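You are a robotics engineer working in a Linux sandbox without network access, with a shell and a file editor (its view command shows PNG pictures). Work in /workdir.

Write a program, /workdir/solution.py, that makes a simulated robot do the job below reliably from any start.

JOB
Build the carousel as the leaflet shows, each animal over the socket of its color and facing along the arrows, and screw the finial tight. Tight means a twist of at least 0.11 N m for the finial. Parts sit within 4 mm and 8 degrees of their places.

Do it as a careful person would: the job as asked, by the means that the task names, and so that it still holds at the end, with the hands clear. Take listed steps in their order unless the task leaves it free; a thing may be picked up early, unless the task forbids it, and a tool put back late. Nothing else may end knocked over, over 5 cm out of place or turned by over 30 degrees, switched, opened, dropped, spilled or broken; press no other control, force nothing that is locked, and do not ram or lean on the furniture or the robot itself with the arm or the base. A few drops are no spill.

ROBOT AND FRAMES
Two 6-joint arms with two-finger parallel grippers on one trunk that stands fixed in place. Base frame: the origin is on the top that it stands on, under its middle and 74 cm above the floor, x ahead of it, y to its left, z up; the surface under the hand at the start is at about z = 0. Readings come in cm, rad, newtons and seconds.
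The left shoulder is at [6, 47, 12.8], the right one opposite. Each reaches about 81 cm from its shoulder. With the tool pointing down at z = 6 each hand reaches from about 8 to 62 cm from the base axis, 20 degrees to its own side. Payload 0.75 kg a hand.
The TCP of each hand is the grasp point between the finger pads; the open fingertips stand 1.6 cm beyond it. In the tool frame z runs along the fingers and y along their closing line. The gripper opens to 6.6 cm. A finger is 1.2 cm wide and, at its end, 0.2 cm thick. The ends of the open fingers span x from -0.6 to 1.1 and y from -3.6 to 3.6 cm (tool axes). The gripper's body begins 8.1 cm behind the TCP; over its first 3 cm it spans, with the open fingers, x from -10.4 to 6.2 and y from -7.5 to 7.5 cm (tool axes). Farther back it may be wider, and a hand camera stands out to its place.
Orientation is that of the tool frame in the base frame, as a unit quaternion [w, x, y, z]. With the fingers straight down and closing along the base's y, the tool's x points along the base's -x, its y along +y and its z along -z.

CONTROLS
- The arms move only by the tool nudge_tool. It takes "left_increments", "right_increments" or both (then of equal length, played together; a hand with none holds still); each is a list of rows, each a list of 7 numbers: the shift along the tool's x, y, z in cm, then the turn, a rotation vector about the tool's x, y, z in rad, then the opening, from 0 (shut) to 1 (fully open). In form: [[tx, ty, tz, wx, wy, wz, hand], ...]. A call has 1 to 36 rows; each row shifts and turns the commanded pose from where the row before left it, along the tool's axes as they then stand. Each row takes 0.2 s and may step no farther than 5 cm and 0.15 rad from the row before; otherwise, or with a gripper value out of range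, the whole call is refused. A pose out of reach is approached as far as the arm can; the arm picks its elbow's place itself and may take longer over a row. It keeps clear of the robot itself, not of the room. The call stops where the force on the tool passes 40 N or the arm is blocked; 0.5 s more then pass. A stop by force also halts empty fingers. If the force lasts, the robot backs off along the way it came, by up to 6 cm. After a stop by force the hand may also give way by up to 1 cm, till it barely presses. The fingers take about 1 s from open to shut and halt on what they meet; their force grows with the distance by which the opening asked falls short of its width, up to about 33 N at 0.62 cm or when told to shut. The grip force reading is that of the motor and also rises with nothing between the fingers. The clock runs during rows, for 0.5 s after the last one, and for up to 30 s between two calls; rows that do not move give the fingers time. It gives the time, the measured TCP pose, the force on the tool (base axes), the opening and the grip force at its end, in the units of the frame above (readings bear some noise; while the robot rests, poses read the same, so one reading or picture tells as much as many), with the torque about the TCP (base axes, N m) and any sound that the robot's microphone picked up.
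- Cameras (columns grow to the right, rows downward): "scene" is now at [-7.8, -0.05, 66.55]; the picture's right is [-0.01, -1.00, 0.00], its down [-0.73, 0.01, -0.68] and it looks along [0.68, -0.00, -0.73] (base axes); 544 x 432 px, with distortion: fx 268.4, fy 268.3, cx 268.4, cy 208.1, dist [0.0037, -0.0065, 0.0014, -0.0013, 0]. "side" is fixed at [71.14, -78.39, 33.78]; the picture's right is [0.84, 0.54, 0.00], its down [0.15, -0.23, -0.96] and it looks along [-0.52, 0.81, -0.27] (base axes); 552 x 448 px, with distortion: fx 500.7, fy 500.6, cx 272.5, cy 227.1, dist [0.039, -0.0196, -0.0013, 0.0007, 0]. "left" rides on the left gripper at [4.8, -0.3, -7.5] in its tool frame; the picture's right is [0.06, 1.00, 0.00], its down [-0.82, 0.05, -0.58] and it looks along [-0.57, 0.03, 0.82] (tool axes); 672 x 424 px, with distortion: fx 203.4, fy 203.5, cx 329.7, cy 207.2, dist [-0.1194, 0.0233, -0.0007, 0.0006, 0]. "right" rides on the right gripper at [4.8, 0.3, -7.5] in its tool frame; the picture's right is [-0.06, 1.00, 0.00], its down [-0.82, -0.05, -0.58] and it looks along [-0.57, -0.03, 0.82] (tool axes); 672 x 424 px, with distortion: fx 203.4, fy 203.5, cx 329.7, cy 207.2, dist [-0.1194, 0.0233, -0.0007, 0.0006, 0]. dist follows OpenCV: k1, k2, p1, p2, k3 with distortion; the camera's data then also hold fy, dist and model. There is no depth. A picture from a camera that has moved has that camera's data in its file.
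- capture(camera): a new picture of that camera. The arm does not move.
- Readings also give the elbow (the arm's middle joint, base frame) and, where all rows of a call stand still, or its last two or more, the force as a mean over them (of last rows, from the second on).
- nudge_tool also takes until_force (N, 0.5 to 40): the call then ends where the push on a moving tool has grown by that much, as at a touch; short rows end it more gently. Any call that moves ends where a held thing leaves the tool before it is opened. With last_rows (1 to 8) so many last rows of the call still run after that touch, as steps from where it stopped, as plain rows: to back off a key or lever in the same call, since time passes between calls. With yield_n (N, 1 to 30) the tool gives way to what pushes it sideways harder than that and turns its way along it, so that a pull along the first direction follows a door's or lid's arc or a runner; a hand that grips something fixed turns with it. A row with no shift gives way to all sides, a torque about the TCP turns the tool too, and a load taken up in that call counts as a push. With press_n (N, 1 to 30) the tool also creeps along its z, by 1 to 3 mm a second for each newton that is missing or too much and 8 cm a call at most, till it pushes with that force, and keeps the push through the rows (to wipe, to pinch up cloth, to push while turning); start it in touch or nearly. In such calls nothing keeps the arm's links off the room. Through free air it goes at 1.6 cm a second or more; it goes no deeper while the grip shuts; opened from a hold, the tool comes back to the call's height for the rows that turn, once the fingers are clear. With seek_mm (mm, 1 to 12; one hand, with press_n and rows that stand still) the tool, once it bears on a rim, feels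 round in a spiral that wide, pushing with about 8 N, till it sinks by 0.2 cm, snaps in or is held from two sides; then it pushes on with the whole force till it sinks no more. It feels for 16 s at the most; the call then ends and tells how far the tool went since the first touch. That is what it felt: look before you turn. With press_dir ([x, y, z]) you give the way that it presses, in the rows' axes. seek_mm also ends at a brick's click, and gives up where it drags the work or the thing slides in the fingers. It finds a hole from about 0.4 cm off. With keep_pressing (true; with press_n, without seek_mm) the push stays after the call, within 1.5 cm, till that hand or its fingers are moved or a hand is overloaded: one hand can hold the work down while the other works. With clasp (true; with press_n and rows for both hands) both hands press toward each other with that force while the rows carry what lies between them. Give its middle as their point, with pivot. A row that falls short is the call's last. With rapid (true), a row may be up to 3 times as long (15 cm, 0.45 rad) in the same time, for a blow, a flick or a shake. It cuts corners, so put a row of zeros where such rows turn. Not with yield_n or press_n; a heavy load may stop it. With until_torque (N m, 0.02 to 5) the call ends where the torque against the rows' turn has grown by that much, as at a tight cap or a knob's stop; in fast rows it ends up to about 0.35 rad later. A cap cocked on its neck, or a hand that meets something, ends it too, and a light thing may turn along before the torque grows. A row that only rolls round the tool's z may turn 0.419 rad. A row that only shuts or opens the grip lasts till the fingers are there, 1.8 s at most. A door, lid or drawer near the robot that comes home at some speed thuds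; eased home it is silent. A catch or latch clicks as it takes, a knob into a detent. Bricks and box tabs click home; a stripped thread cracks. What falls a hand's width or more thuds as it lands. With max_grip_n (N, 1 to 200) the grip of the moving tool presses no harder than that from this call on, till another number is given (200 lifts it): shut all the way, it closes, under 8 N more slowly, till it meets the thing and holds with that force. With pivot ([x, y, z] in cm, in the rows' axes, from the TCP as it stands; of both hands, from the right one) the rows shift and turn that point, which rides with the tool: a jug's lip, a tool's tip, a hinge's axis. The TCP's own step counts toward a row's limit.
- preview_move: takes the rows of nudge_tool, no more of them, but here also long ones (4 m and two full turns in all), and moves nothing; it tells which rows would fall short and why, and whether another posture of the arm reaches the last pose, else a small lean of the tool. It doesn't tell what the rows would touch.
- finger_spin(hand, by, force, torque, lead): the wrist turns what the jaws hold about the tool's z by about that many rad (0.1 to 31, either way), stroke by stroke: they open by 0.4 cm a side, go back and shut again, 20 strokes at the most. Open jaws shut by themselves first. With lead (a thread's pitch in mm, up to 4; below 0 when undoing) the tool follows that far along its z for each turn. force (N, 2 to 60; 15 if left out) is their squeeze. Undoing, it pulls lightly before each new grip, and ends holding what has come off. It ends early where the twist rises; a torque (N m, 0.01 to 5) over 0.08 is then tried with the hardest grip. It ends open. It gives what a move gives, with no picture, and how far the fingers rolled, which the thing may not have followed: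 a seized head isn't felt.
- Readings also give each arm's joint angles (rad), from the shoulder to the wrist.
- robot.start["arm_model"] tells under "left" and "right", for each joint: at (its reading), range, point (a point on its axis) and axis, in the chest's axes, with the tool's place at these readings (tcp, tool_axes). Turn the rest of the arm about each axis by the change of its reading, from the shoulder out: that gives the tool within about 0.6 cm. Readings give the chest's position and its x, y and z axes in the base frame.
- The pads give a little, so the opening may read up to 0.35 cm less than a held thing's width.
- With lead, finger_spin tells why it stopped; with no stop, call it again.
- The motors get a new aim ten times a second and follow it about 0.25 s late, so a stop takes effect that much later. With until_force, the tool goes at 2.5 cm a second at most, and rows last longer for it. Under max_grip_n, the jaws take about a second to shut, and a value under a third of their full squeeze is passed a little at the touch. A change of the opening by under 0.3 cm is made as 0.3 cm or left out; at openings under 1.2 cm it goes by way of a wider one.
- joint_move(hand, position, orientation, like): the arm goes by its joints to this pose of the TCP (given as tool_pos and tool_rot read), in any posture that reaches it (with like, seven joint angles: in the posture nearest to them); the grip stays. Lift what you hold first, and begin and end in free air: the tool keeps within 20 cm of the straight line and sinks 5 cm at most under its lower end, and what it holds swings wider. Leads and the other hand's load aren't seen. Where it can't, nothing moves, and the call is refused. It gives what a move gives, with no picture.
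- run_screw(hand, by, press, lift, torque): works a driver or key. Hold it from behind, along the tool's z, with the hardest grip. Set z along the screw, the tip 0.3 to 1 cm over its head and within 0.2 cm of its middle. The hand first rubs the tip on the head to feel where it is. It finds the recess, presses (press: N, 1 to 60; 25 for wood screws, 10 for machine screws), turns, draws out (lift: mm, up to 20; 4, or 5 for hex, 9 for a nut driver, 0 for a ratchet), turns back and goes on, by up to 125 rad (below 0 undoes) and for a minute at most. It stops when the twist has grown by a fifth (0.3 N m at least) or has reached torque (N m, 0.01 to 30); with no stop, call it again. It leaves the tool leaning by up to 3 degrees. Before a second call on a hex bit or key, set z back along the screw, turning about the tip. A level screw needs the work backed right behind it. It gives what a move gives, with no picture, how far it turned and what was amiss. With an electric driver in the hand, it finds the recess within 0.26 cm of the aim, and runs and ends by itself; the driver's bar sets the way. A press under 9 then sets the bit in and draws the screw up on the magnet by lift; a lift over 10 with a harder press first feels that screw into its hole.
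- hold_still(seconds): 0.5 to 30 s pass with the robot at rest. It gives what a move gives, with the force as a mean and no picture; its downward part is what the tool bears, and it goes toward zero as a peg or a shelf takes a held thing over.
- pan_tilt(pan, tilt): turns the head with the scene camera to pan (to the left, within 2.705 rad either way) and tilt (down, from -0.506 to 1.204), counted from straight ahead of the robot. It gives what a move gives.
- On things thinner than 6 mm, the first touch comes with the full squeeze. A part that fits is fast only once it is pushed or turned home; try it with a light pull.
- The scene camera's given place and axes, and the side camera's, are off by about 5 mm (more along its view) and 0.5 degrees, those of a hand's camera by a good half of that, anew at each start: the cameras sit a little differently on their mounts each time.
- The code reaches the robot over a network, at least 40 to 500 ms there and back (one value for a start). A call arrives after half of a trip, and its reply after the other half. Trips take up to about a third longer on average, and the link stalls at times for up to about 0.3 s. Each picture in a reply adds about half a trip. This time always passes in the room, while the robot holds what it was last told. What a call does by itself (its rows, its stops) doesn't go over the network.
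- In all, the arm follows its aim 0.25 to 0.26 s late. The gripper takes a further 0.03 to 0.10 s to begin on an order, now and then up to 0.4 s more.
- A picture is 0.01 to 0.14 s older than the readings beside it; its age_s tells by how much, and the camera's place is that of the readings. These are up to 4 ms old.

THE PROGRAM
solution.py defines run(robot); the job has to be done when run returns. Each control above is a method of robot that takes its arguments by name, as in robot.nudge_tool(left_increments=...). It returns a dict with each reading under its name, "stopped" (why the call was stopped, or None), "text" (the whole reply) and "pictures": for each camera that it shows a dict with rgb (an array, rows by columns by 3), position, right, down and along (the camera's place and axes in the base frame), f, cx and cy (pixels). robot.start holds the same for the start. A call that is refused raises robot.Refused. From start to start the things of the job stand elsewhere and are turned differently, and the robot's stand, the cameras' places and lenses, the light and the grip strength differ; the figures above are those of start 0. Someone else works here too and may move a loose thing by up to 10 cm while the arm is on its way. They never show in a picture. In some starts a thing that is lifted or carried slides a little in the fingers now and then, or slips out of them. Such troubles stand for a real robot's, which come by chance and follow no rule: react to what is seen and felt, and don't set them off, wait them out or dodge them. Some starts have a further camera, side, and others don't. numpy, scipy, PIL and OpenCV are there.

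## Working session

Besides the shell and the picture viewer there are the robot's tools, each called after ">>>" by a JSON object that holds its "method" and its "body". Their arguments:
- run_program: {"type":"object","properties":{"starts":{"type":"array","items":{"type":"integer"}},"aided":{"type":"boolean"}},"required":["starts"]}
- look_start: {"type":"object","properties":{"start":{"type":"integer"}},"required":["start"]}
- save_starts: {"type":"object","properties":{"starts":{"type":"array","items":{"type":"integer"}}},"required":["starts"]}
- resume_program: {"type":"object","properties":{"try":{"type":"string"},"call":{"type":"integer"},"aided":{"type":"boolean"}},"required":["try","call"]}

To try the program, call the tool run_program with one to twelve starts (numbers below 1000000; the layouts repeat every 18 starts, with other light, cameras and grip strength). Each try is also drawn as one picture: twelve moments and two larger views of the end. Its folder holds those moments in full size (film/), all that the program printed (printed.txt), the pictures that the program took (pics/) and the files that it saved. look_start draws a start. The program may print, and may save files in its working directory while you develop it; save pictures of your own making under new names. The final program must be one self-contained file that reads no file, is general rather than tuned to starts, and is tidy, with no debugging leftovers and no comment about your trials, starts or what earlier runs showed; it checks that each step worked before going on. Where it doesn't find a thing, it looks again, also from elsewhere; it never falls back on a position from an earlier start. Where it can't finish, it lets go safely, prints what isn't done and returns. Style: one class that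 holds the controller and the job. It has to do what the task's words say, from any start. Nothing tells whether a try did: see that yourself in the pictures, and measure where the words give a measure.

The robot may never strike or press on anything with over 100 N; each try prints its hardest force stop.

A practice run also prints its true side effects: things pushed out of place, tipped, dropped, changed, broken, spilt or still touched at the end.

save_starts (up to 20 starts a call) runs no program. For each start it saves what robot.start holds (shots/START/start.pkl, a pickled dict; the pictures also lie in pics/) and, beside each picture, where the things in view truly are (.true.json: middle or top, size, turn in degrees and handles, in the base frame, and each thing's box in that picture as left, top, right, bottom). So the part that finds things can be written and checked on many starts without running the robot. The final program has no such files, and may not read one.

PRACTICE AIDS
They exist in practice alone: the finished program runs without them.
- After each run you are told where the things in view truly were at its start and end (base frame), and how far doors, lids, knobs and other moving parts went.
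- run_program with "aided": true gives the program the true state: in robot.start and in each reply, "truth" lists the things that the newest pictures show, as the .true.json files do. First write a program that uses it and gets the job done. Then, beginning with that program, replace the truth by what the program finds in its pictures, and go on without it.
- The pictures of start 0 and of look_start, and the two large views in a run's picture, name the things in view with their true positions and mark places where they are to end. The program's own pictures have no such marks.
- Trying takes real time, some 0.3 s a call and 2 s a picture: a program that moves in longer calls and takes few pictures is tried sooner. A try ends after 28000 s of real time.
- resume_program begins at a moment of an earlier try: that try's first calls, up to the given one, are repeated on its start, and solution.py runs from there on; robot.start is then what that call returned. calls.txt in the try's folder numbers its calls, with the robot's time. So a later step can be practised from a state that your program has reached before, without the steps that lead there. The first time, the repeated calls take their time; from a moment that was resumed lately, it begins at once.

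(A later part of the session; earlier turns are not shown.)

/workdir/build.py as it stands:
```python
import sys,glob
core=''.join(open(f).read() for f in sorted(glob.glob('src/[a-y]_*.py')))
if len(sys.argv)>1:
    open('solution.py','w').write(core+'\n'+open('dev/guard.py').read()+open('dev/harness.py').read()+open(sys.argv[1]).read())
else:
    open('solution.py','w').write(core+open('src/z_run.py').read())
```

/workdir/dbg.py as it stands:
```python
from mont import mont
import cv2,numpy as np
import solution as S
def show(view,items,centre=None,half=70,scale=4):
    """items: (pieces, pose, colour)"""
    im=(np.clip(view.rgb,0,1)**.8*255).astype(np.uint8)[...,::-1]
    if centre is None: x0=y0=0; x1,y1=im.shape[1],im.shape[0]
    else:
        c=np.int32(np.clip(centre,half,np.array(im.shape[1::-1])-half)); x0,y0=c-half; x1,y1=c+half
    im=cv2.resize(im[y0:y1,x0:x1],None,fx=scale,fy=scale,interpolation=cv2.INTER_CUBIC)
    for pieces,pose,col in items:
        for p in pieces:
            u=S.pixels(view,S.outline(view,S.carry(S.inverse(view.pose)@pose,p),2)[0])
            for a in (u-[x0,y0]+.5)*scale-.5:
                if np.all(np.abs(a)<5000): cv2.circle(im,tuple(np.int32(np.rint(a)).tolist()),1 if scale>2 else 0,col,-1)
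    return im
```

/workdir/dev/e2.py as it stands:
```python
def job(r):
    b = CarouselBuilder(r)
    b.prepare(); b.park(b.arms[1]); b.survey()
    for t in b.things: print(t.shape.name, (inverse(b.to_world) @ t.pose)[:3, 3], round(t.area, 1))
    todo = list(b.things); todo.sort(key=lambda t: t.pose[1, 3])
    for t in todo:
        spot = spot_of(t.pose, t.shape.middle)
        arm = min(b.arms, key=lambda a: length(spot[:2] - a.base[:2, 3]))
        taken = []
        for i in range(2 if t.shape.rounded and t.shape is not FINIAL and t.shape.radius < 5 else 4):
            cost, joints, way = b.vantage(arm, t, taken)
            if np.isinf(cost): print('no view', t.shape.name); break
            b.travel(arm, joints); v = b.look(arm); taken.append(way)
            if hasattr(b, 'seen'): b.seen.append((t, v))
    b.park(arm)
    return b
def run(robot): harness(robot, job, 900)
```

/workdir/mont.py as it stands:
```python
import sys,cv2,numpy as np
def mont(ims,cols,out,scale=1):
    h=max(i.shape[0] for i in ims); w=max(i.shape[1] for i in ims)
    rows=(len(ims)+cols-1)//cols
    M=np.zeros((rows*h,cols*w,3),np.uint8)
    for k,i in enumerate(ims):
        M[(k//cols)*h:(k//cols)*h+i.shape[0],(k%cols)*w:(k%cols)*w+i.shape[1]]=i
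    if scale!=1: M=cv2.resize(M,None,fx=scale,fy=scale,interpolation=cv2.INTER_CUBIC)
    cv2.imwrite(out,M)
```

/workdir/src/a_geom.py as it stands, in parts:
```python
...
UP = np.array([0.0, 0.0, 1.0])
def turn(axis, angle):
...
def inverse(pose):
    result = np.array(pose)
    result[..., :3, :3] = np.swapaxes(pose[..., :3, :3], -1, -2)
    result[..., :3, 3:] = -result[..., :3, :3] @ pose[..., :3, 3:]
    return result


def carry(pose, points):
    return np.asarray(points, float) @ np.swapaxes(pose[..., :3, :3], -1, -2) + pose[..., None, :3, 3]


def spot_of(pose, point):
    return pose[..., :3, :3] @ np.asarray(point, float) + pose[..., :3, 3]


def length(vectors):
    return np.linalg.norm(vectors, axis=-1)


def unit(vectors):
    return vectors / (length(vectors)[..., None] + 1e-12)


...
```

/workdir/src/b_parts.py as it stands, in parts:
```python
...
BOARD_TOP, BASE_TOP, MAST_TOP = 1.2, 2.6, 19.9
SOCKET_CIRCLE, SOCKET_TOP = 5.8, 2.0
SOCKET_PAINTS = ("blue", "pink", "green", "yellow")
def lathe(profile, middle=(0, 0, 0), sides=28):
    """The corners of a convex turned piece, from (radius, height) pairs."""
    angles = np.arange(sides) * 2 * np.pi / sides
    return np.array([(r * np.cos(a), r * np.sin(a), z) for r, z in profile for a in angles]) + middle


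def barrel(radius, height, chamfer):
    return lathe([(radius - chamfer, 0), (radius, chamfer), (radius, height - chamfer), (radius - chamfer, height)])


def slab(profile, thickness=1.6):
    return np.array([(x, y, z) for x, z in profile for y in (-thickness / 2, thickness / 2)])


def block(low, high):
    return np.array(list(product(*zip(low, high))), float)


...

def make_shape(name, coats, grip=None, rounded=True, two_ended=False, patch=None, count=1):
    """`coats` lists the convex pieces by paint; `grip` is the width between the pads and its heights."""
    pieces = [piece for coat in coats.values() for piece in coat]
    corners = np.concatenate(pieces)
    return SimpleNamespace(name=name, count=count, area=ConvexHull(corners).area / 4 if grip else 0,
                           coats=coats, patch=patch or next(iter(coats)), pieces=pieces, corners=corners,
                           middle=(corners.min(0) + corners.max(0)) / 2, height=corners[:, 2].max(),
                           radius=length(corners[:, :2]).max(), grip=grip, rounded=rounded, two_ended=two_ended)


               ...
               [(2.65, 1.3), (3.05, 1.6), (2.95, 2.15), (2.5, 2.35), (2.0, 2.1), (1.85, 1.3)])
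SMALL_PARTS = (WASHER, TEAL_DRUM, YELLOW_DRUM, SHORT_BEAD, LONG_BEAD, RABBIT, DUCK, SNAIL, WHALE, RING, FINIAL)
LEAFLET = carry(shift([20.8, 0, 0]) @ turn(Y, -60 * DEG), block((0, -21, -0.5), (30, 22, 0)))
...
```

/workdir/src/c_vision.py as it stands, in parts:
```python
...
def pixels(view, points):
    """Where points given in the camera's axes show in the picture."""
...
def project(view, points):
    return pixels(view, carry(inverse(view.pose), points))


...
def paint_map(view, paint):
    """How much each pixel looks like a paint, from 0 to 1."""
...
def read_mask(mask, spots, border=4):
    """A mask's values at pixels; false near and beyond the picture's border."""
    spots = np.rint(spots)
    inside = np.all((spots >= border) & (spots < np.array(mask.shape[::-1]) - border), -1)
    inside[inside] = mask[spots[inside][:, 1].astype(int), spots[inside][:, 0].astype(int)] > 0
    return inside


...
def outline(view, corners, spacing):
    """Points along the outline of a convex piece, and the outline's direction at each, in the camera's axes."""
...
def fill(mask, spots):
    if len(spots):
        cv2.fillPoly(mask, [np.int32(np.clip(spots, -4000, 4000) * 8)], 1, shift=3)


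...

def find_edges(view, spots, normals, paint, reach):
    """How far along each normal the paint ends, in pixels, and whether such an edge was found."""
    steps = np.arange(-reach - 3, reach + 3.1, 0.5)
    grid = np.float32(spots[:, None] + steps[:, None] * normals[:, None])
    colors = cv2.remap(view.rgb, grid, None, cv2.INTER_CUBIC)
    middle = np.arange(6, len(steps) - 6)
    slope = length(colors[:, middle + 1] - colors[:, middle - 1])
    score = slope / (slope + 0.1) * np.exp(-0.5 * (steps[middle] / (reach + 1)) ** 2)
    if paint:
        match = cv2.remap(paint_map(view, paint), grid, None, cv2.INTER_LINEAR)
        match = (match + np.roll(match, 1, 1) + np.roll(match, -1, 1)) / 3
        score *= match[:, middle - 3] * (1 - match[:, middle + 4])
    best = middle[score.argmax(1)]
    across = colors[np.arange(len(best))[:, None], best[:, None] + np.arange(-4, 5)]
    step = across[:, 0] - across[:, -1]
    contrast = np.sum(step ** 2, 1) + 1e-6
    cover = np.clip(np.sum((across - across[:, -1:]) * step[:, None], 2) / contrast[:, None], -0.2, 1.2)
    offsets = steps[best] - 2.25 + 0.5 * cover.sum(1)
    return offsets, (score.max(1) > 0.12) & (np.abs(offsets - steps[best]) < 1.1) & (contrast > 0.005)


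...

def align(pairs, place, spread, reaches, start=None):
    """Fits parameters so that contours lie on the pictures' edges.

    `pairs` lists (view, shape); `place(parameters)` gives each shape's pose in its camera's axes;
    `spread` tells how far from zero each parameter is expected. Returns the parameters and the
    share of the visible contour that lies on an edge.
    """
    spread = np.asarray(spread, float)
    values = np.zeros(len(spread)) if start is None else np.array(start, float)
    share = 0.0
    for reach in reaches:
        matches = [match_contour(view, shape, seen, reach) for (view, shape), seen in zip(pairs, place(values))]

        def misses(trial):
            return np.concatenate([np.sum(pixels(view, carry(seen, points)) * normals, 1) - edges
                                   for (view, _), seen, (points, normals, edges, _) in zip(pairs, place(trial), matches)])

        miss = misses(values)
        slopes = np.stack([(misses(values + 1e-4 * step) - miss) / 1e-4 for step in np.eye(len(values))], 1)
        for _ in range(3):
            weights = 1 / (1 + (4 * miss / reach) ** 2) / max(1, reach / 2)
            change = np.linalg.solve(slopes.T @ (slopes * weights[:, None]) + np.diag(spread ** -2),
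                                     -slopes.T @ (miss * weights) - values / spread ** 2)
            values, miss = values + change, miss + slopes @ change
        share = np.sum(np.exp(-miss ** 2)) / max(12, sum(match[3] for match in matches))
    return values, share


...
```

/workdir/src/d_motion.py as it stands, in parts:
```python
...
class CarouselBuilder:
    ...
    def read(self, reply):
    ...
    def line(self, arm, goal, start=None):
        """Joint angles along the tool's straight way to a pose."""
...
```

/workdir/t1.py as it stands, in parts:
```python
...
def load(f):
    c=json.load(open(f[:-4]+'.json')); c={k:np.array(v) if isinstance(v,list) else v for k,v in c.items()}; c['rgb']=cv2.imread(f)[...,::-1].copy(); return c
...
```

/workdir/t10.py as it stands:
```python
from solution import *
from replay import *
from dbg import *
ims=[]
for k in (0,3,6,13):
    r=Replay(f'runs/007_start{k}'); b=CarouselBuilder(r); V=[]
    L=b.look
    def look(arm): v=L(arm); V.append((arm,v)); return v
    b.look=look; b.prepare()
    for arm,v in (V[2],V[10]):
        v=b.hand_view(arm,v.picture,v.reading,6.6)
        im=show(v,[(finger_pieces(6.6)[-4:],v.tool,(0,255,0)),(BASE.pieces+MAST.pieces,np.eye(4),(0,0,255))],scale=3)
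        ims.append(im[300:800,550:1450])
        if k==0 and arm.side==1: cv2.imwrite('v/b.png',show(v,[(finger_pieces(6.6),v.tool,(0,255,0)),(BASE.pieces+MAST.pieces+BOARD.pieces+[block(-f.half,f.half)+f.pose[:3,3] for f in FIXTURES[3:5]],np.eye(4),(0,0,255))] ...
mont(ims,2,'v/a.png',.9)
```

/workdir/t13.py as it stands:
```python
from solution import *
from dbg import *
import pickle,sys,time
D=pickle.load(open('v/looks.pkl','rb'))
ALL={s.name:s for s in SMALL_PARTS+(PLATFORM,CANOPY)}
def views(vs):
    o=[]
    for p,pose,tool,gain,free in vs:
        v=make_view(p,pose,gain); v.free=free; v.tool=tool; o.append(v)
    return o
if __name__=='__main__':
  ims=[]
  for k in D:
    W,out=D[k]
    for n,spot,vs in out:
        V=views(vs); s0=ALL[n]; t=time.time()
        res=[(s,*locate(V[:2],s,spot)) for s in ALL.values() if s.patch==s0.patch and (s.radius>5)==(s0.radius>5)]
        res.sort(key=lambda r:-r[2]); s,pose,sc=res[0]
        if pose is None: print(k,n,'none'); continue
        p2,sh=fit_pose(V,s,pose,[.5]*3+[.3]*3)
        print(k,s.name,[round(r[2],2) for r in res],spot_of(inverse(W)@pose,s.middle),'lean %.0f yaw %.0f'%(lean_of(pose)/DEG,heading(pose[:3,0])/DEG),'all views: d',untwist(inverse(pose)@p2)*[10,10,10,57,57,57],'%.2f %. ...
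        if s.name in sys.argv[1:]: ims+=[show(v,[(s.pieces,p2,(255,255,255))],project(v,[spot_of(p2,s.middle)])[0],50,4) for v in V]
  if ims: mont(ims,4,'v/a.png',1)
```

View /workdir/start0/pics/000_scene.png

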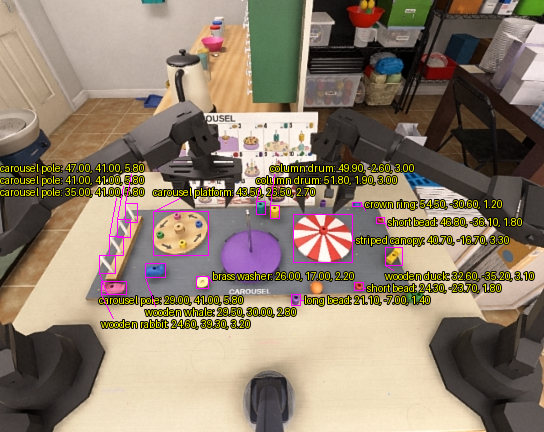

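```bash
cd /workdir && python3 t10.py 2>&1 | tail -3; sed -i 's/(0,3,6,13)/(4,6,13)/; s/007_start/008_start/; s/k==0 and/k==4 and/' t10.py; python3 t10.py 2>&1 | tail -3; ls runs; python3 - <<'E'
import json
for k in (0,13):
    d=json.load(open(f'shots/{k}/pics/000_scene.true.json'))
    for t in d['things']: print({a:b for a,b in t.items() if a!='box'})
E
```

```text
    s.d=d; s.start,s.log=pickle.load(open(d+'/log.pkl','rb')); s.i=0; s.files=sorted(f for f in glob.glob(d+'/pics/*.png') if '/000_' not in f); s.files.sort(key=lambda f:int(f.split('/')[-1].split('_')[0])); s.k=0
                                     ~~~~^^^^^^^^^^^^^^^^^^^
FileNotFoundError: [Errno 2] No such file or directory: 'runs/007_start0/log.pkl'
002_start0
003_start0
004_start0
004_start3
005_start0
005_start3
006_start13
006_start2
006_start7
006_start8
007_start0
007_start13
007_start3
007_start6
008_start13
008_start4
008_start6
{'name': 'brass washer', 'centre': [26.0, 17.0, 2.2], 'size': [3.2, 3.2, 0.4], 'yaw': -90.0, 'tilt': 0, 'foot_top_z': [2.0, 2.4]}
{'name': 'carousel platform', 'centre': [43.5, 26.5, 2.7], 'size': [16.4, 16.4, 3.0], 'yaw': -70.0, 'tilt': 0, 'foot_top_z': [1.2, 4.2]}
{'name': 'column drum', 'centre': [51.8, 1.9, 3.0], 'size': [3.0, 3.0, 3.6], 'yaw': 95.0, 'tilt': 0, 'foot_top_z': [1.2, 4.8]}
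{'name': 'column drum', 'centre': [49.9, -2.6, 3.0], 'size': [3.0, 3.0, 3.6], 'yaw': 5.0, 'tilt': 0, 'foot_top_z': [1.2, 4.8]}
{'name': 'striped canopy', 'centre': [40.7, -16.7, 3.3], 'size': [17.6, 17.6, 4.2], 'yaw': 7.0, 'tilt': 0, 'foot_top_z': [1.2, 5.4]}
{'name': 'crown ring', 'centre': [54.5, -30.6, 1.2], 'size': [2.8, 2.8, 1.2], 'yaw': 152.0, 'tilt': 37, 'foot_top_z': [-0.4, 2.7]}
{'name': 'carousel pole', 'centre': [29.0, 41.0, 5.8], 'size': [0.8, 0.8, 9.2], 'yaw': -90.0, 'tilt': 0, 'foot_top_z': [1.2, 10.4]}
{'name': 'short bead', 'centre': [24.3, -23.7, 1.8], 'size': [1.9, 1.9, 1.2], 'yaw': -170.0, 'tilt': 0, 'foot_top_z': [1.2, 2.4]}
{'name': 'wooden duck', 'centre': [32.6, -35.2, 3.1], 'size': [5.3, 1.6, 3.7], 'yaw': -50.0, 'tilt': 0, 'foot_top_z': [1.2, 4.9]}
{'name': 'carousel pole', 'centre': [35.0, 41.0, 5.8], 'size': [0.8, 0.8, 9.2], 'yaw': -90.0, 'tilt': 0, 'foot_top_z': [1.2, 10.4]}
{'name': 'long bead', 'centre': [21.1, -7.0, 1.4], 'size': [1.9, 1.9, 2.8], 'yaw': 125.0, 'tilt': 0, 'foot_top_z': [0.0, 2.8]}
{'name': 'wooden whale', 'centre': [29.5, 30.0, 2.8], 'size': [5.2, 1.6, 3.2], 'yaw': 101.0, 'tilt': 0, 'foot_top_z': [1.2, 4.4]}
{'name': 'carousel pole', 'centre': [41.0, 41.0, 5.8], 'size': [0.8, 0.8, 9.2], 'yaw': -90.0, 'tilt': 0, 'foot_top_z': [1.2, 10.4]}
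{'name': 'short bead', 'centre': [46.8, -36.1, 1.8], 'size': [1.9, 1.9, 1.2], 'yaw': -2.0, 'tilt': 0, 'foot_top_z': [1.2, 2.4]}
{'name': 'wooden rabbit', 'centre': [24.6, 39.3, 3.2], 'size': [5.1, 1.6, 3.9], 'yaw': 97.0, 'tilt': 0, 'foot_top_z': [1.2, 5.1]}
{'name': 'carousel pole', 'centre': [47.0, 41.0, 5.8], 'size': [0.8, 0.8, 9.2], 'yaw': -90.0, 'tilt': 0, 'foot_top_z': [1.2, 10.4]}
{'name': 'brass washer', 'centre': [21.0, 12.0, 2.2], 'size': [3.2, 3.2, 0.4], 'yaw': -90.0, 'tilt': 0, 'foot_top_z': [2.0, 2.4]}
{'name': 'carousel platform', 'centre': [38.5, 21.5, 2.7], 'size': [16.4, 16.4, 3.0], 'yaw': -70.0, 'tilt': 0, 'foot_top_z': [1.2, 4.2]}
{'name': 'column drum', 'centre': [44.3, -8.8, 3.0], 'size': [3.0, 3.0, 3.6], 'yaw': -67.0, 'tilt': 0, 'foot_top_z': [1.2, 4.8]}
{'name': 'column drum', 'centre': [45.8, 7.5, 3.0], 'size': [3.0, 3.0, 3.6], 'yaw': 31.0, 'tilt': 0, 'foot_top_z': [1.2, 4.8]}
{'name': 'striped canopy', 'centre': [36.4, -21.3, 3.3], 'size': [17.6, 17.6, 4.2], 'yaw': -88.0, 'tilt': 0, 'foot_top_z': [1.2, 5.4]}
{'name': 'crown ring', 'centre': [46.9, -39.7, 1.8], 'size': [2.8, 2.8, 1.2], 'yaw': -59.0, 'tilt': 0, 'foot_top_z': [1.2, 2.4]}
{'name': 'carousel pole', 'centre': [24.0, 36.0, 5.8], 'size': [0.8, 0.8, 9.2], 'yaw': -90.0, 'tilt': 0, 'foot_top_z': [1.2, 10.4]}
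{'name': 'short bead', 'centre': [18.5, -16.2, 1.8], 'size': [1.9, 1.9, 1.2], 'yaw': 165.0, 'tilt': 0, 'foot_top_z': [1.2, 2.4]}
{'name': 'wooden duck', 'centre': [28.7, -41.8, 3.1], 'size': [5.3, 1.6, 3.7], 'yaw': -88.0, 'tilt': 0, 'foot_top_z': [1.2, 4.9]}
{'name': 'carousel pole', 'centre': [30.0, 36.0, 5.8], 'size': [0.8, 0.8, 9.2], 'yaw': -90.0, 'tilt': 0, 'foot_top_z': [1.2, 10.4]}
{'name': 'long bead', 'centre': [23.9, -40.3, 2.6], 'size': [1.9, 1.9, 2.8], 'yaw': -27.0, 'tilt': 0, 'foot_top_z': [1.2, 4.0]}
{'name': 'wooden whale', 'centre': [12.7, 4.2, 0.8], 'size': [5.2, 1.6, 3.2], 'yaw': -104.0, 'tilt': 90, 'foot_top_z': [0.0, 1.6]}
{'name': 'carousel pole', 'centre': [36.0, 36.0, 5.8], 'size': [0.8, 0.8, 9.2], 'yaw': -90.0, 'tilt': 0, 'foot_top_z': [1.2, 10.4]}
{'name': 'short bead', 'centre': [30.4, -34.7, 1.8], 'size': [1.9, 1.9, 1.2], 'yaw': 2.0, 'tilt': 0, 'foot_top_z': [1.2, 2.4]}
{'name': 'wooden rabbit', 'centre': [22.3, 20.4, 3.2], 'size': [5.1, 1.6, 3.9], 'yaw': -65.0, 'tilt': 0, 'foot_top_z': [1.2, 5.1]}
{'name': 'carousel pole', 'centre': [42.0, 36.0, 5.8], 'size': [0.8, 0.8, 9.2], 'yaw': -90.0, 'tilt': 0, 'foot_top_z': [1.2, 10.4]}
```

View /workdir/v/a.png

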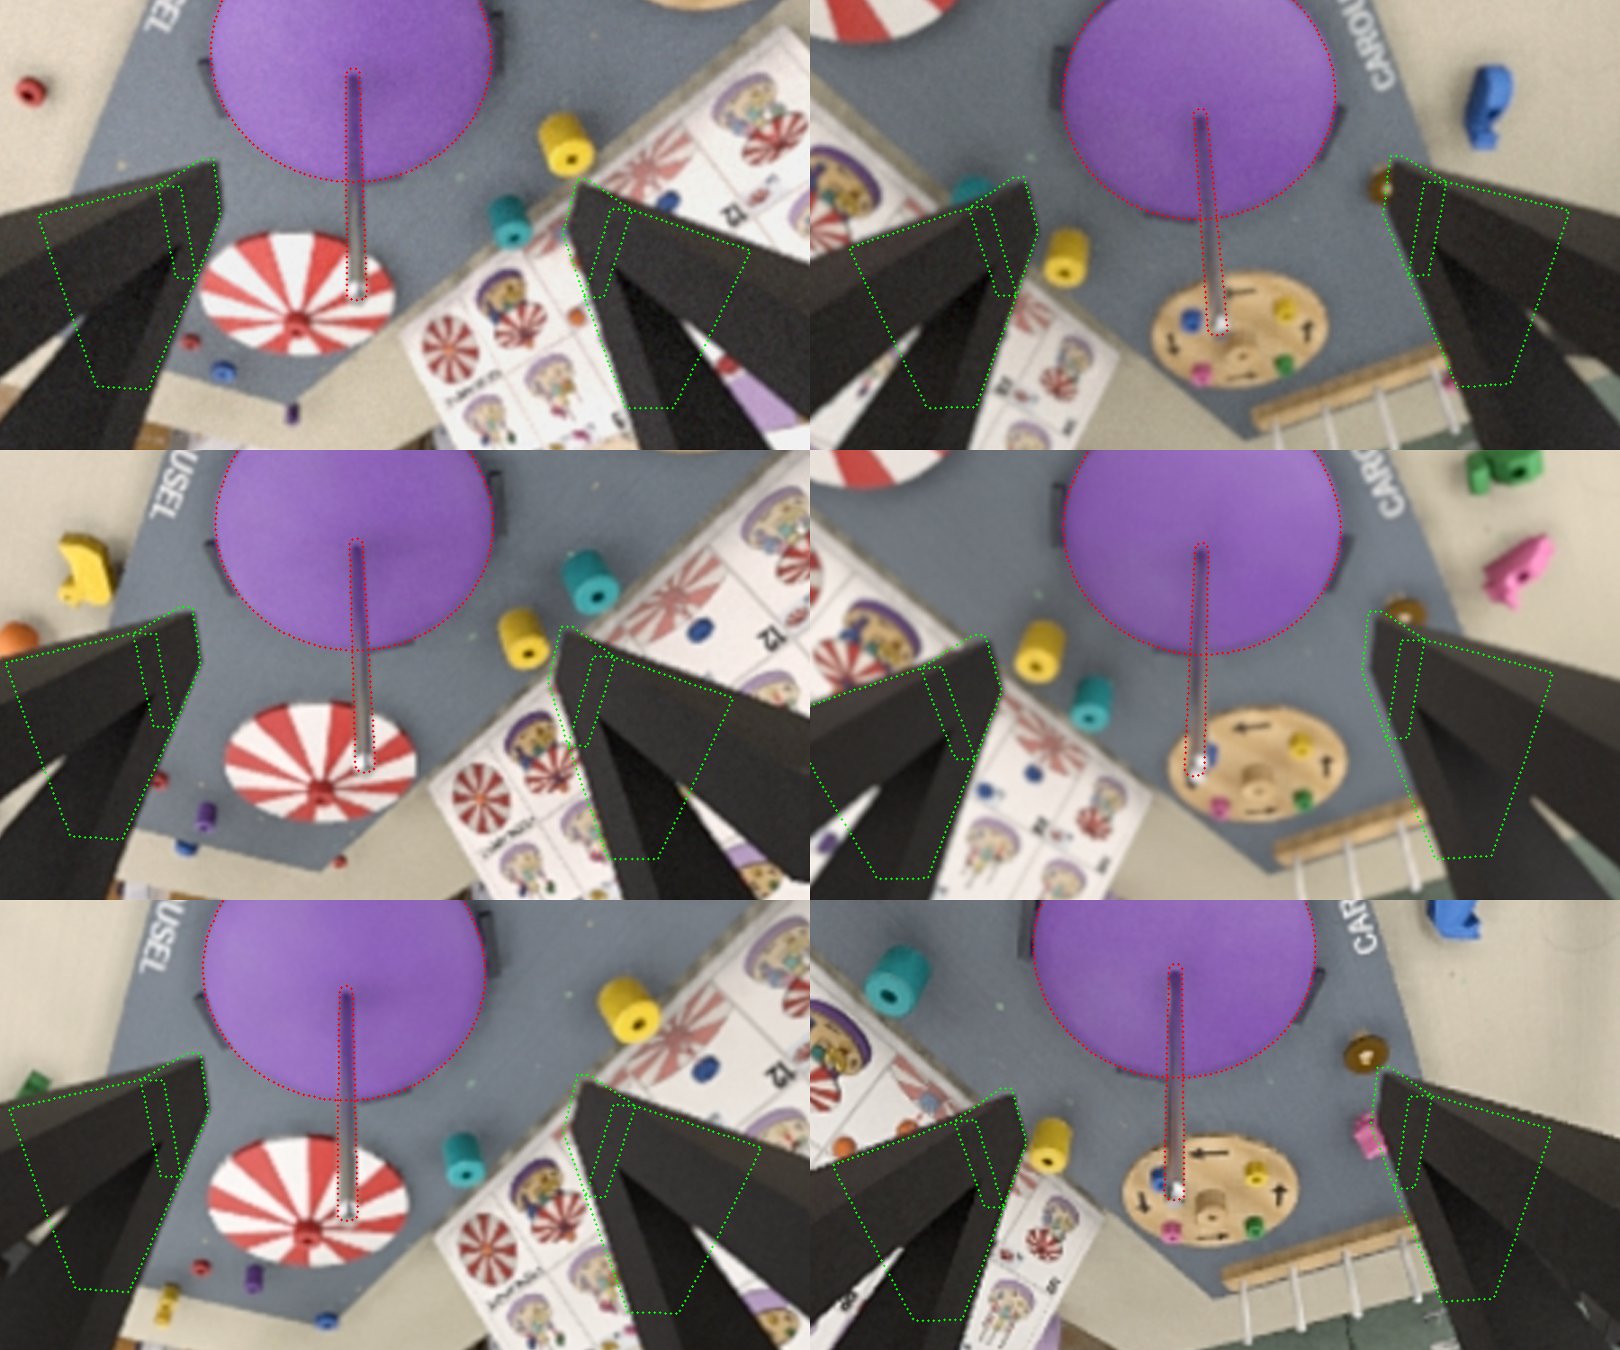

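View /workdir/v/b.png

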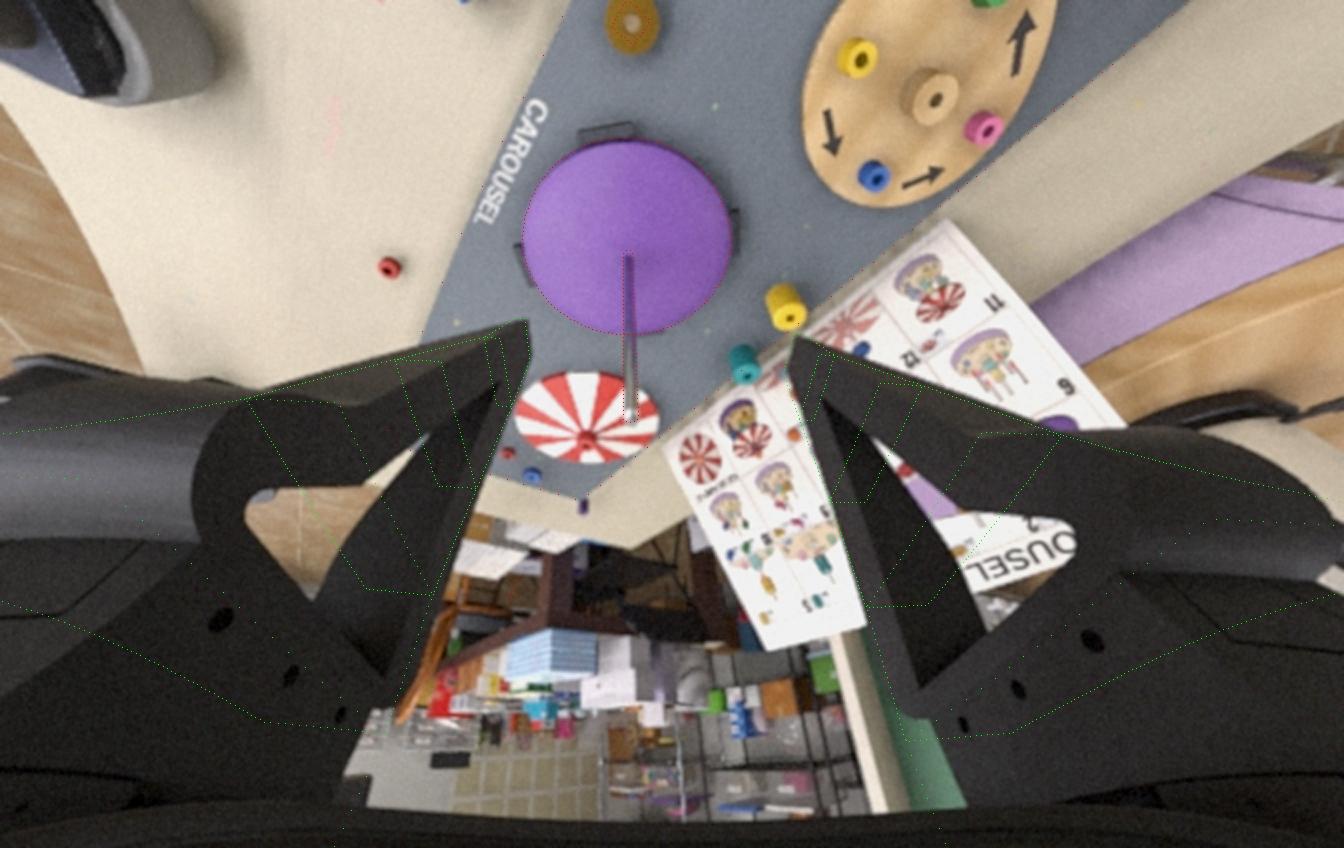

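```bash
cd /workdir && python3 - <<'E'
import re
s=open('src/b_parts.py').read()
a=s.index('def make_shape('); b=s.index('SMALL_PARTS =')
new='''def rim(paint, height, facing, middle=(0, 0, 0), radius=BORE):
    """The edge of a bore that opens upward (facing 1) or downward (-1)."""
    return SimpleNamespace(paint=paint, points=lathe([(radius, 0)], middle, 20) + np.outer(height, UP), facing=facing)


def make_shape(name, coats, grips=(), rims=(), rounded=True, two_ended=False, patch=None, count=1):
    """`coats` lists the convex pieces by paint; a grip is a width, its middle, its direction and a cost."""
    pieces = [piece for coat in coats.values() for piece in coat]
    corners = np.concatenate(pieces)
    return SimpleNamespace(name=name, count=count, area=ConvexHull(corners).area / 4 if grips else 0,
                           coats=coats, patch=patch or next(iter(coats)), pieces=pieces, corners=corners,
                           middle=(corners.min(0) + corners.max(0)) / 2, height=corners[:, 2].max(),
                           radius=length(corners[:, :2]).max(), grips=grips, rims=rims, rounded=rounded,
                           two_ended=two_ended, holds=None)


def across(width, heights):
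    """Grips across the bore, the better the earlier."""
    return [(width, (0, 0, height), np.eye(4), 0.15 * k) for k, height in enumerate(heights)]


def spool(name, paint, radius, height, chamfer, heights, count=1):
    return make_shape(name, {paint: [barrel(radius, height, chamfer)]}, across(2 * radius, heights),
                      [rim(paint, 0, -1), rim(paint, height, 1)], two_ended=True, count=count)


def animal(name, paint, profile, pieces, ends):
    """A figure sawn to a profile; `ends` are pairs of profile points by which it can be taken while it lies flat."""
    profile, grips = np.array(profile), across(1.6, (1.5, 2.0))
    for first, second in np.array(ends):
        (x, z), (dx, dz) = (first + second) / 2, second - first
        grips.append((np.hypot(dx, dz), (x, 0, z), turn(Y, -np.arctan2(dz, dx)) @ turn(Z, np.pi / 2), 1.5))
    back = profile[(np.abs(profile[:, 0]) < 1.3) & (profile[:, 1] > 2) & (profile[:, 1] < 3.1)]
    top = np.interp(lathe([(BORE, 0)], sides=20)[:, 0], *back[back[:, 0].argsort()].T)
    return make_shape(name, {paint: [slab(profile[list(piece)]) for piece in pieces]}, grips,
                      [rim(paint, 0, -1), rim(paint, top, 1)], rounded=False)


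def socket_spot(paint):
    return spot_of(turn(Z, SOCKET_PAINTS.index(paint) * np.pi / 2), (SOCKET_CIRCLE, 0, 0))


BOARD = make_shape("board", {"board": [block((-12, -42, BOARD_TOP), (19, 42, BOARD_TOP))]})
BASE = make_shape("base", {"purple": [lathe([(8.5, BOARD_TOP), (8.5, BASE_TOP)], sides=64)]})
MAST = make_shape("mast", {"": [lathe([(0.4, BASE_TOP), (0.4, MAST_TOP)])]})
WASHER = spool("washer", "yellow", 1.6, 0.4, 0.02, (0.2,))
PLATFORM = make_shape("platform", {"wood": [lathe([(8.2, 0), (8.2, 0.6)], sides=64), lathe([(1.4, 0.6), (1.4, 3.0)])],
                                   **{paint: [lathe([(0.95, 0.6), (0.95, SOCKET_TOP)], socket_spot(paint))]
                                      for paint in SOCKET_PAINTS}}, across(2.8, (2.1,)),
                      [rim("wood", 3.0, 1), *(rim(paint, SOCKET_TOP, 1, socket_spot(paint)) for paint in SOCKET_PAINTS)])
TEAL_DRUM = spool("teal drum", "teal", 1.5, 3.6, 0.2, (1.8, 2.6, 1.0))
YELLOW_DRUM = spool("yellow drum", "yellow", 1.5, 3.6, 0.2, (1.8, 2.6, 1.0))
POLE = make_shape("pole", {"white": [barrel(0.4, 9.2, 0.1)]}, across(0.8, (6.0, 7.5, 4.6)), two_ended=True, count=4)
SHORT_BEAD = spool("short bead", "red", 0.95, 1.2, 0.2, (0.6, 0.85), count=2)
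LONG_BEAD = spool("long bead", "purple", 0.95, 2.8, 0.2, (1.4, 2.0), count=2)
CANOPY = make_shape("canopy", {"striped": [lathe([(8.8, 0), (8.8, 0.8), (1.3, 2.9)], sides=48)],
                               "red": [lathe([(1.3, 2.9), (1.3, 4.2)])]}, across(2.6, (3.7, 3.95)), [rim("red", 4.2, 1)], patch="red")
RING = spool("crown ring", "blue", 1.4, 1.2, 0.2, (0.6, 0.85))
FINIAL = make_shape("finial", {"orange": [lathe([(1.0, 0), (1.4, 0.5), (1.5, 1.2), (1.35, 1.9), (0.95, 2.5), (0.4, 2.85)])]},
                    across(3.0, (1.2,)), [rim("orange", 0, -1)])
RABBIT = animal("rabbit", "pink",
                [(-1.9, 0), (1.6, 0), (1.65, 1.3), (2.35, 1.5), (2.45, 2.0), (2.25, 2.45), (1.9, 2.7), (1.55, 3.9), (1.1, 3.9),
                 (0.95, 2.65), (0.6, 2.35), (-0.7, 2.4), (-1.7, 1.8), (-2.1, 1.2), (-2.65, 1.1), (-2.65, 0.6), (-2.1, 0.45)],
                [(0, 1, 2, 10, 11, 12, 13, 16), (2, 3, 4, 5, 6, 9, 10), (6, 7, 8, 9), (13, 14, 15, 16)],
                [((-2.65, 0.8), (1.65, 0.8)), ((0, 0), (0, 2.4))])
DUCK = animal("duck", "yellow",
              [(-1.4, 0), (1.65, 0), (2.3, 0.65), (2.3, 1.5), (1.9, 2.05), (2.1, 2.55), (2.6, 2.85), (2.15, 3.15), (1.8, 3.65),
               (1.3, 3.7), (0.9, 3.3), (0.85, 2.2), (-1.0, 2.1), (-2.3, 2.55), (-2.4, 2.4), (-2.2, 0.85)],
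              [(0, 1, 2, 3, 4, 11, 12, 15), (4, 5, 7, 8, 9, 10, 11), (5, 6, 7), (12, 13, 14, 15)],
              [((-2.3, 1.2), (2.3, 1.2)), ((0, 0), (0, 2.15))])
WHALE = animal("whale", "blue",
               [(-1.2, 0), (1.8, 0), (2.5, 0.8), (2.5, 1.9), (1.85, 2.65), (0.75, 2.8), (-0.7, 2.25), (-1.5, 1.75), (-1.8, 2.1),
                (-1.55, 3.0), (-2.1, 2.75), (-2.65, 3.0), (-2.55, 1.9), (-2.1, 0.6)],
               [(0, 1, 2, 3, 4, 5, 6, 7, 13), (7, 8, 12, 13), (8, 10, 11, 12), (8, 9, 10)],
               [((-2.55, 1.6), (2.5, 1.6)), ((0.9, 0), (0.9, 2.8))])
SNAIL = animal("snail", "green",
               [(-2.1, 0), (2.0, 0), (2.45, 0.7), (2.45, 1.6), (2.6, 2.1), (2.4, 2.5), (1.95, 2.45), (1.65, 1.9), (1.55, 1.1),
                (1.25, 1.1), (1.15, 2.2), (0.65, 2.85), (-0.45, 2.95), (-1.25, 2.4), (-1.55, 1.5), (-1.4, 0.6)],
               [(9, 10, 11, 12, 13, 14, 15), (0, 1, 2, 8, 9, 15), (2, 3, 7, 8), (3, 4, 5, 6, 7)],
               [((-1.55, 1.4), (2.45, 1.4)), ((0, 0), (0, 2.9))])
'''
s=s[:a]+new+s[b:]
s=s.replace('SOCKET_CIRCLE, SOCKET_TOP = 5.8, 2.0','SOCKET_CIRCLE, SOCKET_TOP, BORE = 5.8, 2.0, 0.5')
open('src/b_parts.py','w').write(s)

s=open('src/c_vision.py').read()
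a=s.index('def find_edges('); b=s.index('def align(')
new='''def find_edges(view, spots, normals, paint, reach, hollow):
    """How far along each normal the paint ends or, if hollow, falls into shade, in pixels; and whether it does."""
    steps = np.arange(-reach - 3, reach + 3.1, 0.5)
    grid = np.float32(spots[:, None] + steps[:, None] * normals[:, None])
    colors = cv2.remap(view.rgb, grid, None, cv2.INTER_CUBIC)
    middle = np.arange(6, len(steps) - 6)
    change = colors[:, middle - 1] - colors[:, middle + 1]
    slope = np.maximum(change.sum(2) * 0.6, 0) if hollow else length(change)
    score = slope / (slope + 0.1) * np.exp(-0.5 * (steps[middle] / (reach + 1)) ** 2)
    if paint:
        match = cv2.remap(paint_map(view, paint), grid, None, cv2.INTER_LINEAR)
        match = (match + np.roll(match, 1, 1) + np.roll(match, -1, 1)) / 3
        score *= match[:, middle - 3] * (1 if hollow else 1 - match[:, middle + 4])
    best = middle[score.argmax(1)]
    across = colors[np.arange(len(best))[:, None], best[:, None] + np.arange(-4, 5)]
    step = across[:, 0] - across[:, -1]
    contrast = np.sum(step ** 2, 1) + 1e-6
    cover = np.clip(np.sum((across - across[:, -1:]) * step[:, None], 2) / contrast[:, None], -0.2, 1.2)
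    offsets = steps[best] - 2.25 + 0.5 * cover.sum(1)
    return offsets, (score.max(1) > 0.12) & (np.abs(offsets - steps[best]) < 1.1) & (contrast > 0.005)


def contours(view, shape, seen):
    """A shape's visible outlines and bore rims: points in the camera's axes, their pixels, normals, paint and kind."""
    curves = []
    for paint, pieces in shape.coats.items():
        outlines, covered = [outline(view, carry(seen, corners), 3) for corners in pieces], None
        if len(pieces) > 1:
            covered = np.zeros(view.free.shape, np.uint8)
            for points, _ in outlines:
                fill(covered, pixels(view, points))
        curves.append((*(np.concatenate(part) for part in zip(*outlines)), paint, covered, False))
    for bore in shape.rims:
        points = carry(seen, bore.points)
        if bore.facing * seen[:3, 2] @ unit(points.mean(0)) < -0.4:
            along = bore.facing * unit(np.roll(points, -1, 0) - np.roll(points, 1, 0))
            curves.append((points, along, bore.paint, None, True))
    for points, along, paint, covered, hollow in curves:
        spots = pixels(view, points)
        tangents = unit(pixels(view, points + 1e-3 * along) - spots)
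        normals = np.stack([tangents[:, 1], -tangents[:, 0]], 1)
        usable = read_mask(view.free, spots) & (length(points) < 2.4 * points[:, 2])
        if covered is not None:
            usable &= ~read_mask(covered, spots + 1.8 * normals)
        if usable.any():
            yield points[usable], spots[usable], normals[usable], paint, hollow


def match_contour(view, shape, seen, reach):
    """Pairs points on a shape's contour with edges in the picture; `seen` is its pose in the camera's axes."""
    found, tried = [(np.zeros((0, 3)), np.zeros((0, 2)), np.zeros(0))], 0
    for points, spots, normals, paint, hollow in contours(view, shape, seen):
        offsets, good = find_edges(view, spots, normals, paint, reach, hollow)
        found.append((carry(inverse(seen), points[good]), normals[good], (np.sum(spots * normals, 1) + offsets)[good]))
        tried += len(points)
    return *(np.concatenate(f) for f in zip(*found)), tried


'''
s=s[:a]+new+s[b:]
open('src/c_vision.py','w').write(s)
E
cat >> dbg.py <<'E'
def showfit(view,shape,pose,half=50,scale=4,centre=None,reach=2):
    """model contour (white) and matched edges (green), misses (red)"""
    seen=S.inverse(view.pose)@pose
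    if centre is None: centre=S.project(view,[S.spot_of(pose,shape.middle)])[0]
    im=show(view,[],centre,half,scale); c=np.int32(np.clip(centre,half,np.array(view.rgb.shape[1::-1])-half)); o=c-half
    P=lambda u:tuple(np.int32(np.rint((u-o+.5)*scale-.5)).tolist())
    for pts,spots,normals,paint,hollow in S.contours(view,shape,seen):
        off,good=S.find_edges(view,spots,normals,paint,reach,hollow)
        for u,n,d,g in zip(spots,normals,off,good):
            cv2.circle(im,P(u),1,(255,255,255) if g else (0,0,255),-1)
            if g: cv2.line(im,P(u),P(u+n*d),(0,255,0),1)
    return im
E
python3 build.py dev/e2.py && sed -i 's/ims+=\[show(v.*for v in V\]/ims+=[showfit(v,s,p2,45,4) for v in V]/' t13.py && python3 t13.py "short bead" "finial" "teal drum" "crown ring" 2>&1 | cut -c1-190
```

```text
6 platform [np.float64(0.8)] [42.93 21.77  2.89] lean 0 yaw -70 all views: d [ 0.01 -0.35  0.14 -0.17 -0.15 -0.08] 0.60 0.3s
6 canopy [np.float64(0.81)] [ 42.68 -22.41   3.52] lean 0 yaw -1 all views: d [-0.15  0.17 -0.11 -0.13 -0.22 -1.07] 0.76 0.1s
6 long bead [np.float64(0.88)] [ 35.49 -33.94   2.61] lean 1 yaw -5 all views: d [ 0.01 -0.03 -0.   -0.02 -0.05 -2.66] 0.80 0.1s
6 long bead [np.float64(0.72)] [ 19.53 -31.62   1.46] lean 1 yaw 26 all views: d [ 0.14 -0.05  0.1  -0.18 -0.48  8.66] 0.62 0.1s
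6 whale [np.float64(0.79), np.float64(0.29)] [26.38 44.21  0.7 ] lean 94 yaw -22 all views: d [-0.01  0.36  0.12  3.09  0.1  -0.68] 0.58 0.4s
6 crown ring [np.float64(0.79), np.float64(0.53)] [ 35.77 -43.13   1.24] lean 59 yaw -110 all views: d [-0.09 -0.07  0.03 -0.16  0.7  -0.04] 0.67 0.4s
6 teal drum [np.float64(0.82)] [48.38  5.65  3.01] lean 0 yaw 0 all views: d [ 0.02  0.11 -0.02  0.12  0.02 -6.12] 0.69 0.1s
6 snail [np.float64(0.73)] [16.11  5.62  1.64] lean 4 yaw -7 all views: d [ 0.8   0.2  -0.88  0.7  -3.15 -0.73] 0.56 0.4s
6 duck [np.float64(0.81), np.float64(0.52), np.float64(0.32)] [ 19.19 -11.75   0.88] lean 88 yaw -61 all views: d [ 0.2   0.21  0.3   2.23 -0.78  4.25] 0.70 0.5s
6 washer [np.float64(0.77), np.float64(0.56), np.float64(0.47)] [25.23 12.37  2.32] lean 3 yaw 3 all views: d [-0.03 -0.01  0.07 -0.1  -0.33 -0.07] 0.66 0.4s
6 yellow drum [np.float64(0.83), np.float64(0.56), np.float64(0.53)] [47.74 -0.25  3.1 ] lean 0 yaw -26 all views: d [ 0.    0.02  0.05  0.01 -0.12  1.36] 0.71 0.4s
6 yellow drum [np.float64(0.76), np.float64(0.55), np.float64(0.54)] [47.73 -0.58  3.17] lean 1 yaw 93 all views: d [ 0.91 -1.18  0.17 -2.35 -1.67  6.42] 0.58 0.4s
6 finial [np.float64(0.84)] [ 16.   -19.96   1.34] lean 2 yaw -6 all views: d [-0.25  0.08  0.16  0.18 -0.89  0.38] 0.68 0.1s
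6 short bead [np.float64(0.75)] [ 29.74 -31.14   1.84] lean 4 yaw -159 all views: d [ 0.39  0.11  0.18  0.29 -3.07  0.31] 0.61 0.1s
6 short bead [np.float64(0.82)] [ 53.87 -39.57   0.59] lean 2 yaw -4 all views: d [ 0.05  0.04 -0.    0.29 -0.23 -1.55] 0.74 0.1s
6 rabbit [np.float64(0.79)] [17.13 13.46  1.86] lean 2 yaw 13 all views: d [ 1.45 -0.69  0.96 -0.84 -2.19 -0.28] 0.55 0.3s
13 platform [np.float64(0.81)] [38.4  21.51  2.92] lean 0 yaw -70 all views: d [-0.68  0.22  0.18 -0.14 -0.31 -0.2 ] 0.68 0.2s
13 canopy [np.float64(0.84)] [ 36.19 -21.26   3.34] lean 0 yaw -2 all views: d [ 0.15 -0.2   0.29 -0.27 -0.05 -0.67] 0.75 0.1s
13 long bead [np.float64(0.82)] [ 23.58 -40.17   2.51] lean 0 yaw -20 all views: d [ 0.   -0.03  0.01 -0.17 -0.13  4.05] 0.69 0.1s
13 long bead [np.float64(0.8)] [ 35.32 -33.19   2.62] lean 0 yaw 8 all views: d [ 0.14  0.07  0.03  0.14 -0.24  2.49] 0.68 0.1s
13 whale [np.float64(0.67), np.float64(0.32)] [12.63  4.29  0.93] lean 95 yaw -104 all views: d [-0.9  -3.02  0.46 -6.53  0.99  5.83] 0.56 0.4s
13 crown ring [np.float64(0.87), np.float64(0.53)] [ 46.61 -39.8    1.97] lean 0 yaw -81 all views: d [ 0.04 -0.05 -0.05 -0.84 -0.66 -0.51] 0.76 0.4s
13 teal drum [np.float64(0.93)] [44.17 -8.86  3.1 ] lean 0 yaw 54 all views: d [ 0.03  0.03  0.03  0.08 -0.12  1.62] 0.88 0.1s
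13 snail [np.float64(0.75)] [ 12.19 -20.08   1.53] lean 3 yaw -107 all views: d [ 0.17 -0.38 -0.5   0.22  1.69 -0.58] 0.52 0.4s
13 duck [np.float64(0.81), np.float64(0.52), np.float64(0.43)] [ 28.34 -41.59   3.08] lean 1 yaw -88 all views: d [-0.26  0.08 -0.05 -1.37  0.63 -0.52] 0.65 0.5s
13 yellow drum none
13 yellow drum [np.float64(0.91), np.float64(0.58), np.float64(0.58)] [45.64  7.51  3.15] lean 0 yaw -105 all views: d [-0.   -0.    0.05  0.   -0.07 -1.47] 0.87 0.5s
13 finial [np.float64(0.82)] [  5.31 -24.43   1.45] lean 119 yaw 25 all views: d [ 0.29 -0.51  0.34  1.44  0.83  7.85] 0.68 0.1s
13 short bead none
13 short bead [np.float64(0.83)] [ 30.09 -34.71   1.79] lean 1 yaw 1 all views: d [ 0.01  0.04 -0.07  0.13 -0.19  0.7 ] 0.78 0.1s
13 rabbit [np.float64(0.84)] [22.26 20.65  3.22] lean 0 yaw -65 all views: d [ 0.13 -0.02  0.21  0.52 -0.62  0.03] 0.64 0.4s
4 long bead [np.float64(0.8)] [ 54.95 -37.9    1.66] lean 1 yaw 141 all views: d [ 0.01  0.11 -0.04  0.22 -0.23  8.44] 0.74 0.1s
4 snail none
4 finial [np.float64(0.91)] [ 31.31 -34.47   2.72] lean 4 yaw -2 all views: d [ 0.2   0.62 -0.06  2.15 -1.6  -2.35] 0.80 0.1s
```

```bash
cd /workdir && python3 -c "
import cv2; i=cv2.imread('v/a.png'); print(i.shape)
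from mont import mont
t=[i[y:y+360,x:x+360] for y in range(0,i.shape[0],360) for x in range(0,1440,360)]
t=[a for a in t if a.any()]; print(len(t)); mont(t[:24],6,'v/b.png',.85)"
```

```text
(2520, 1440, 3)
26
```

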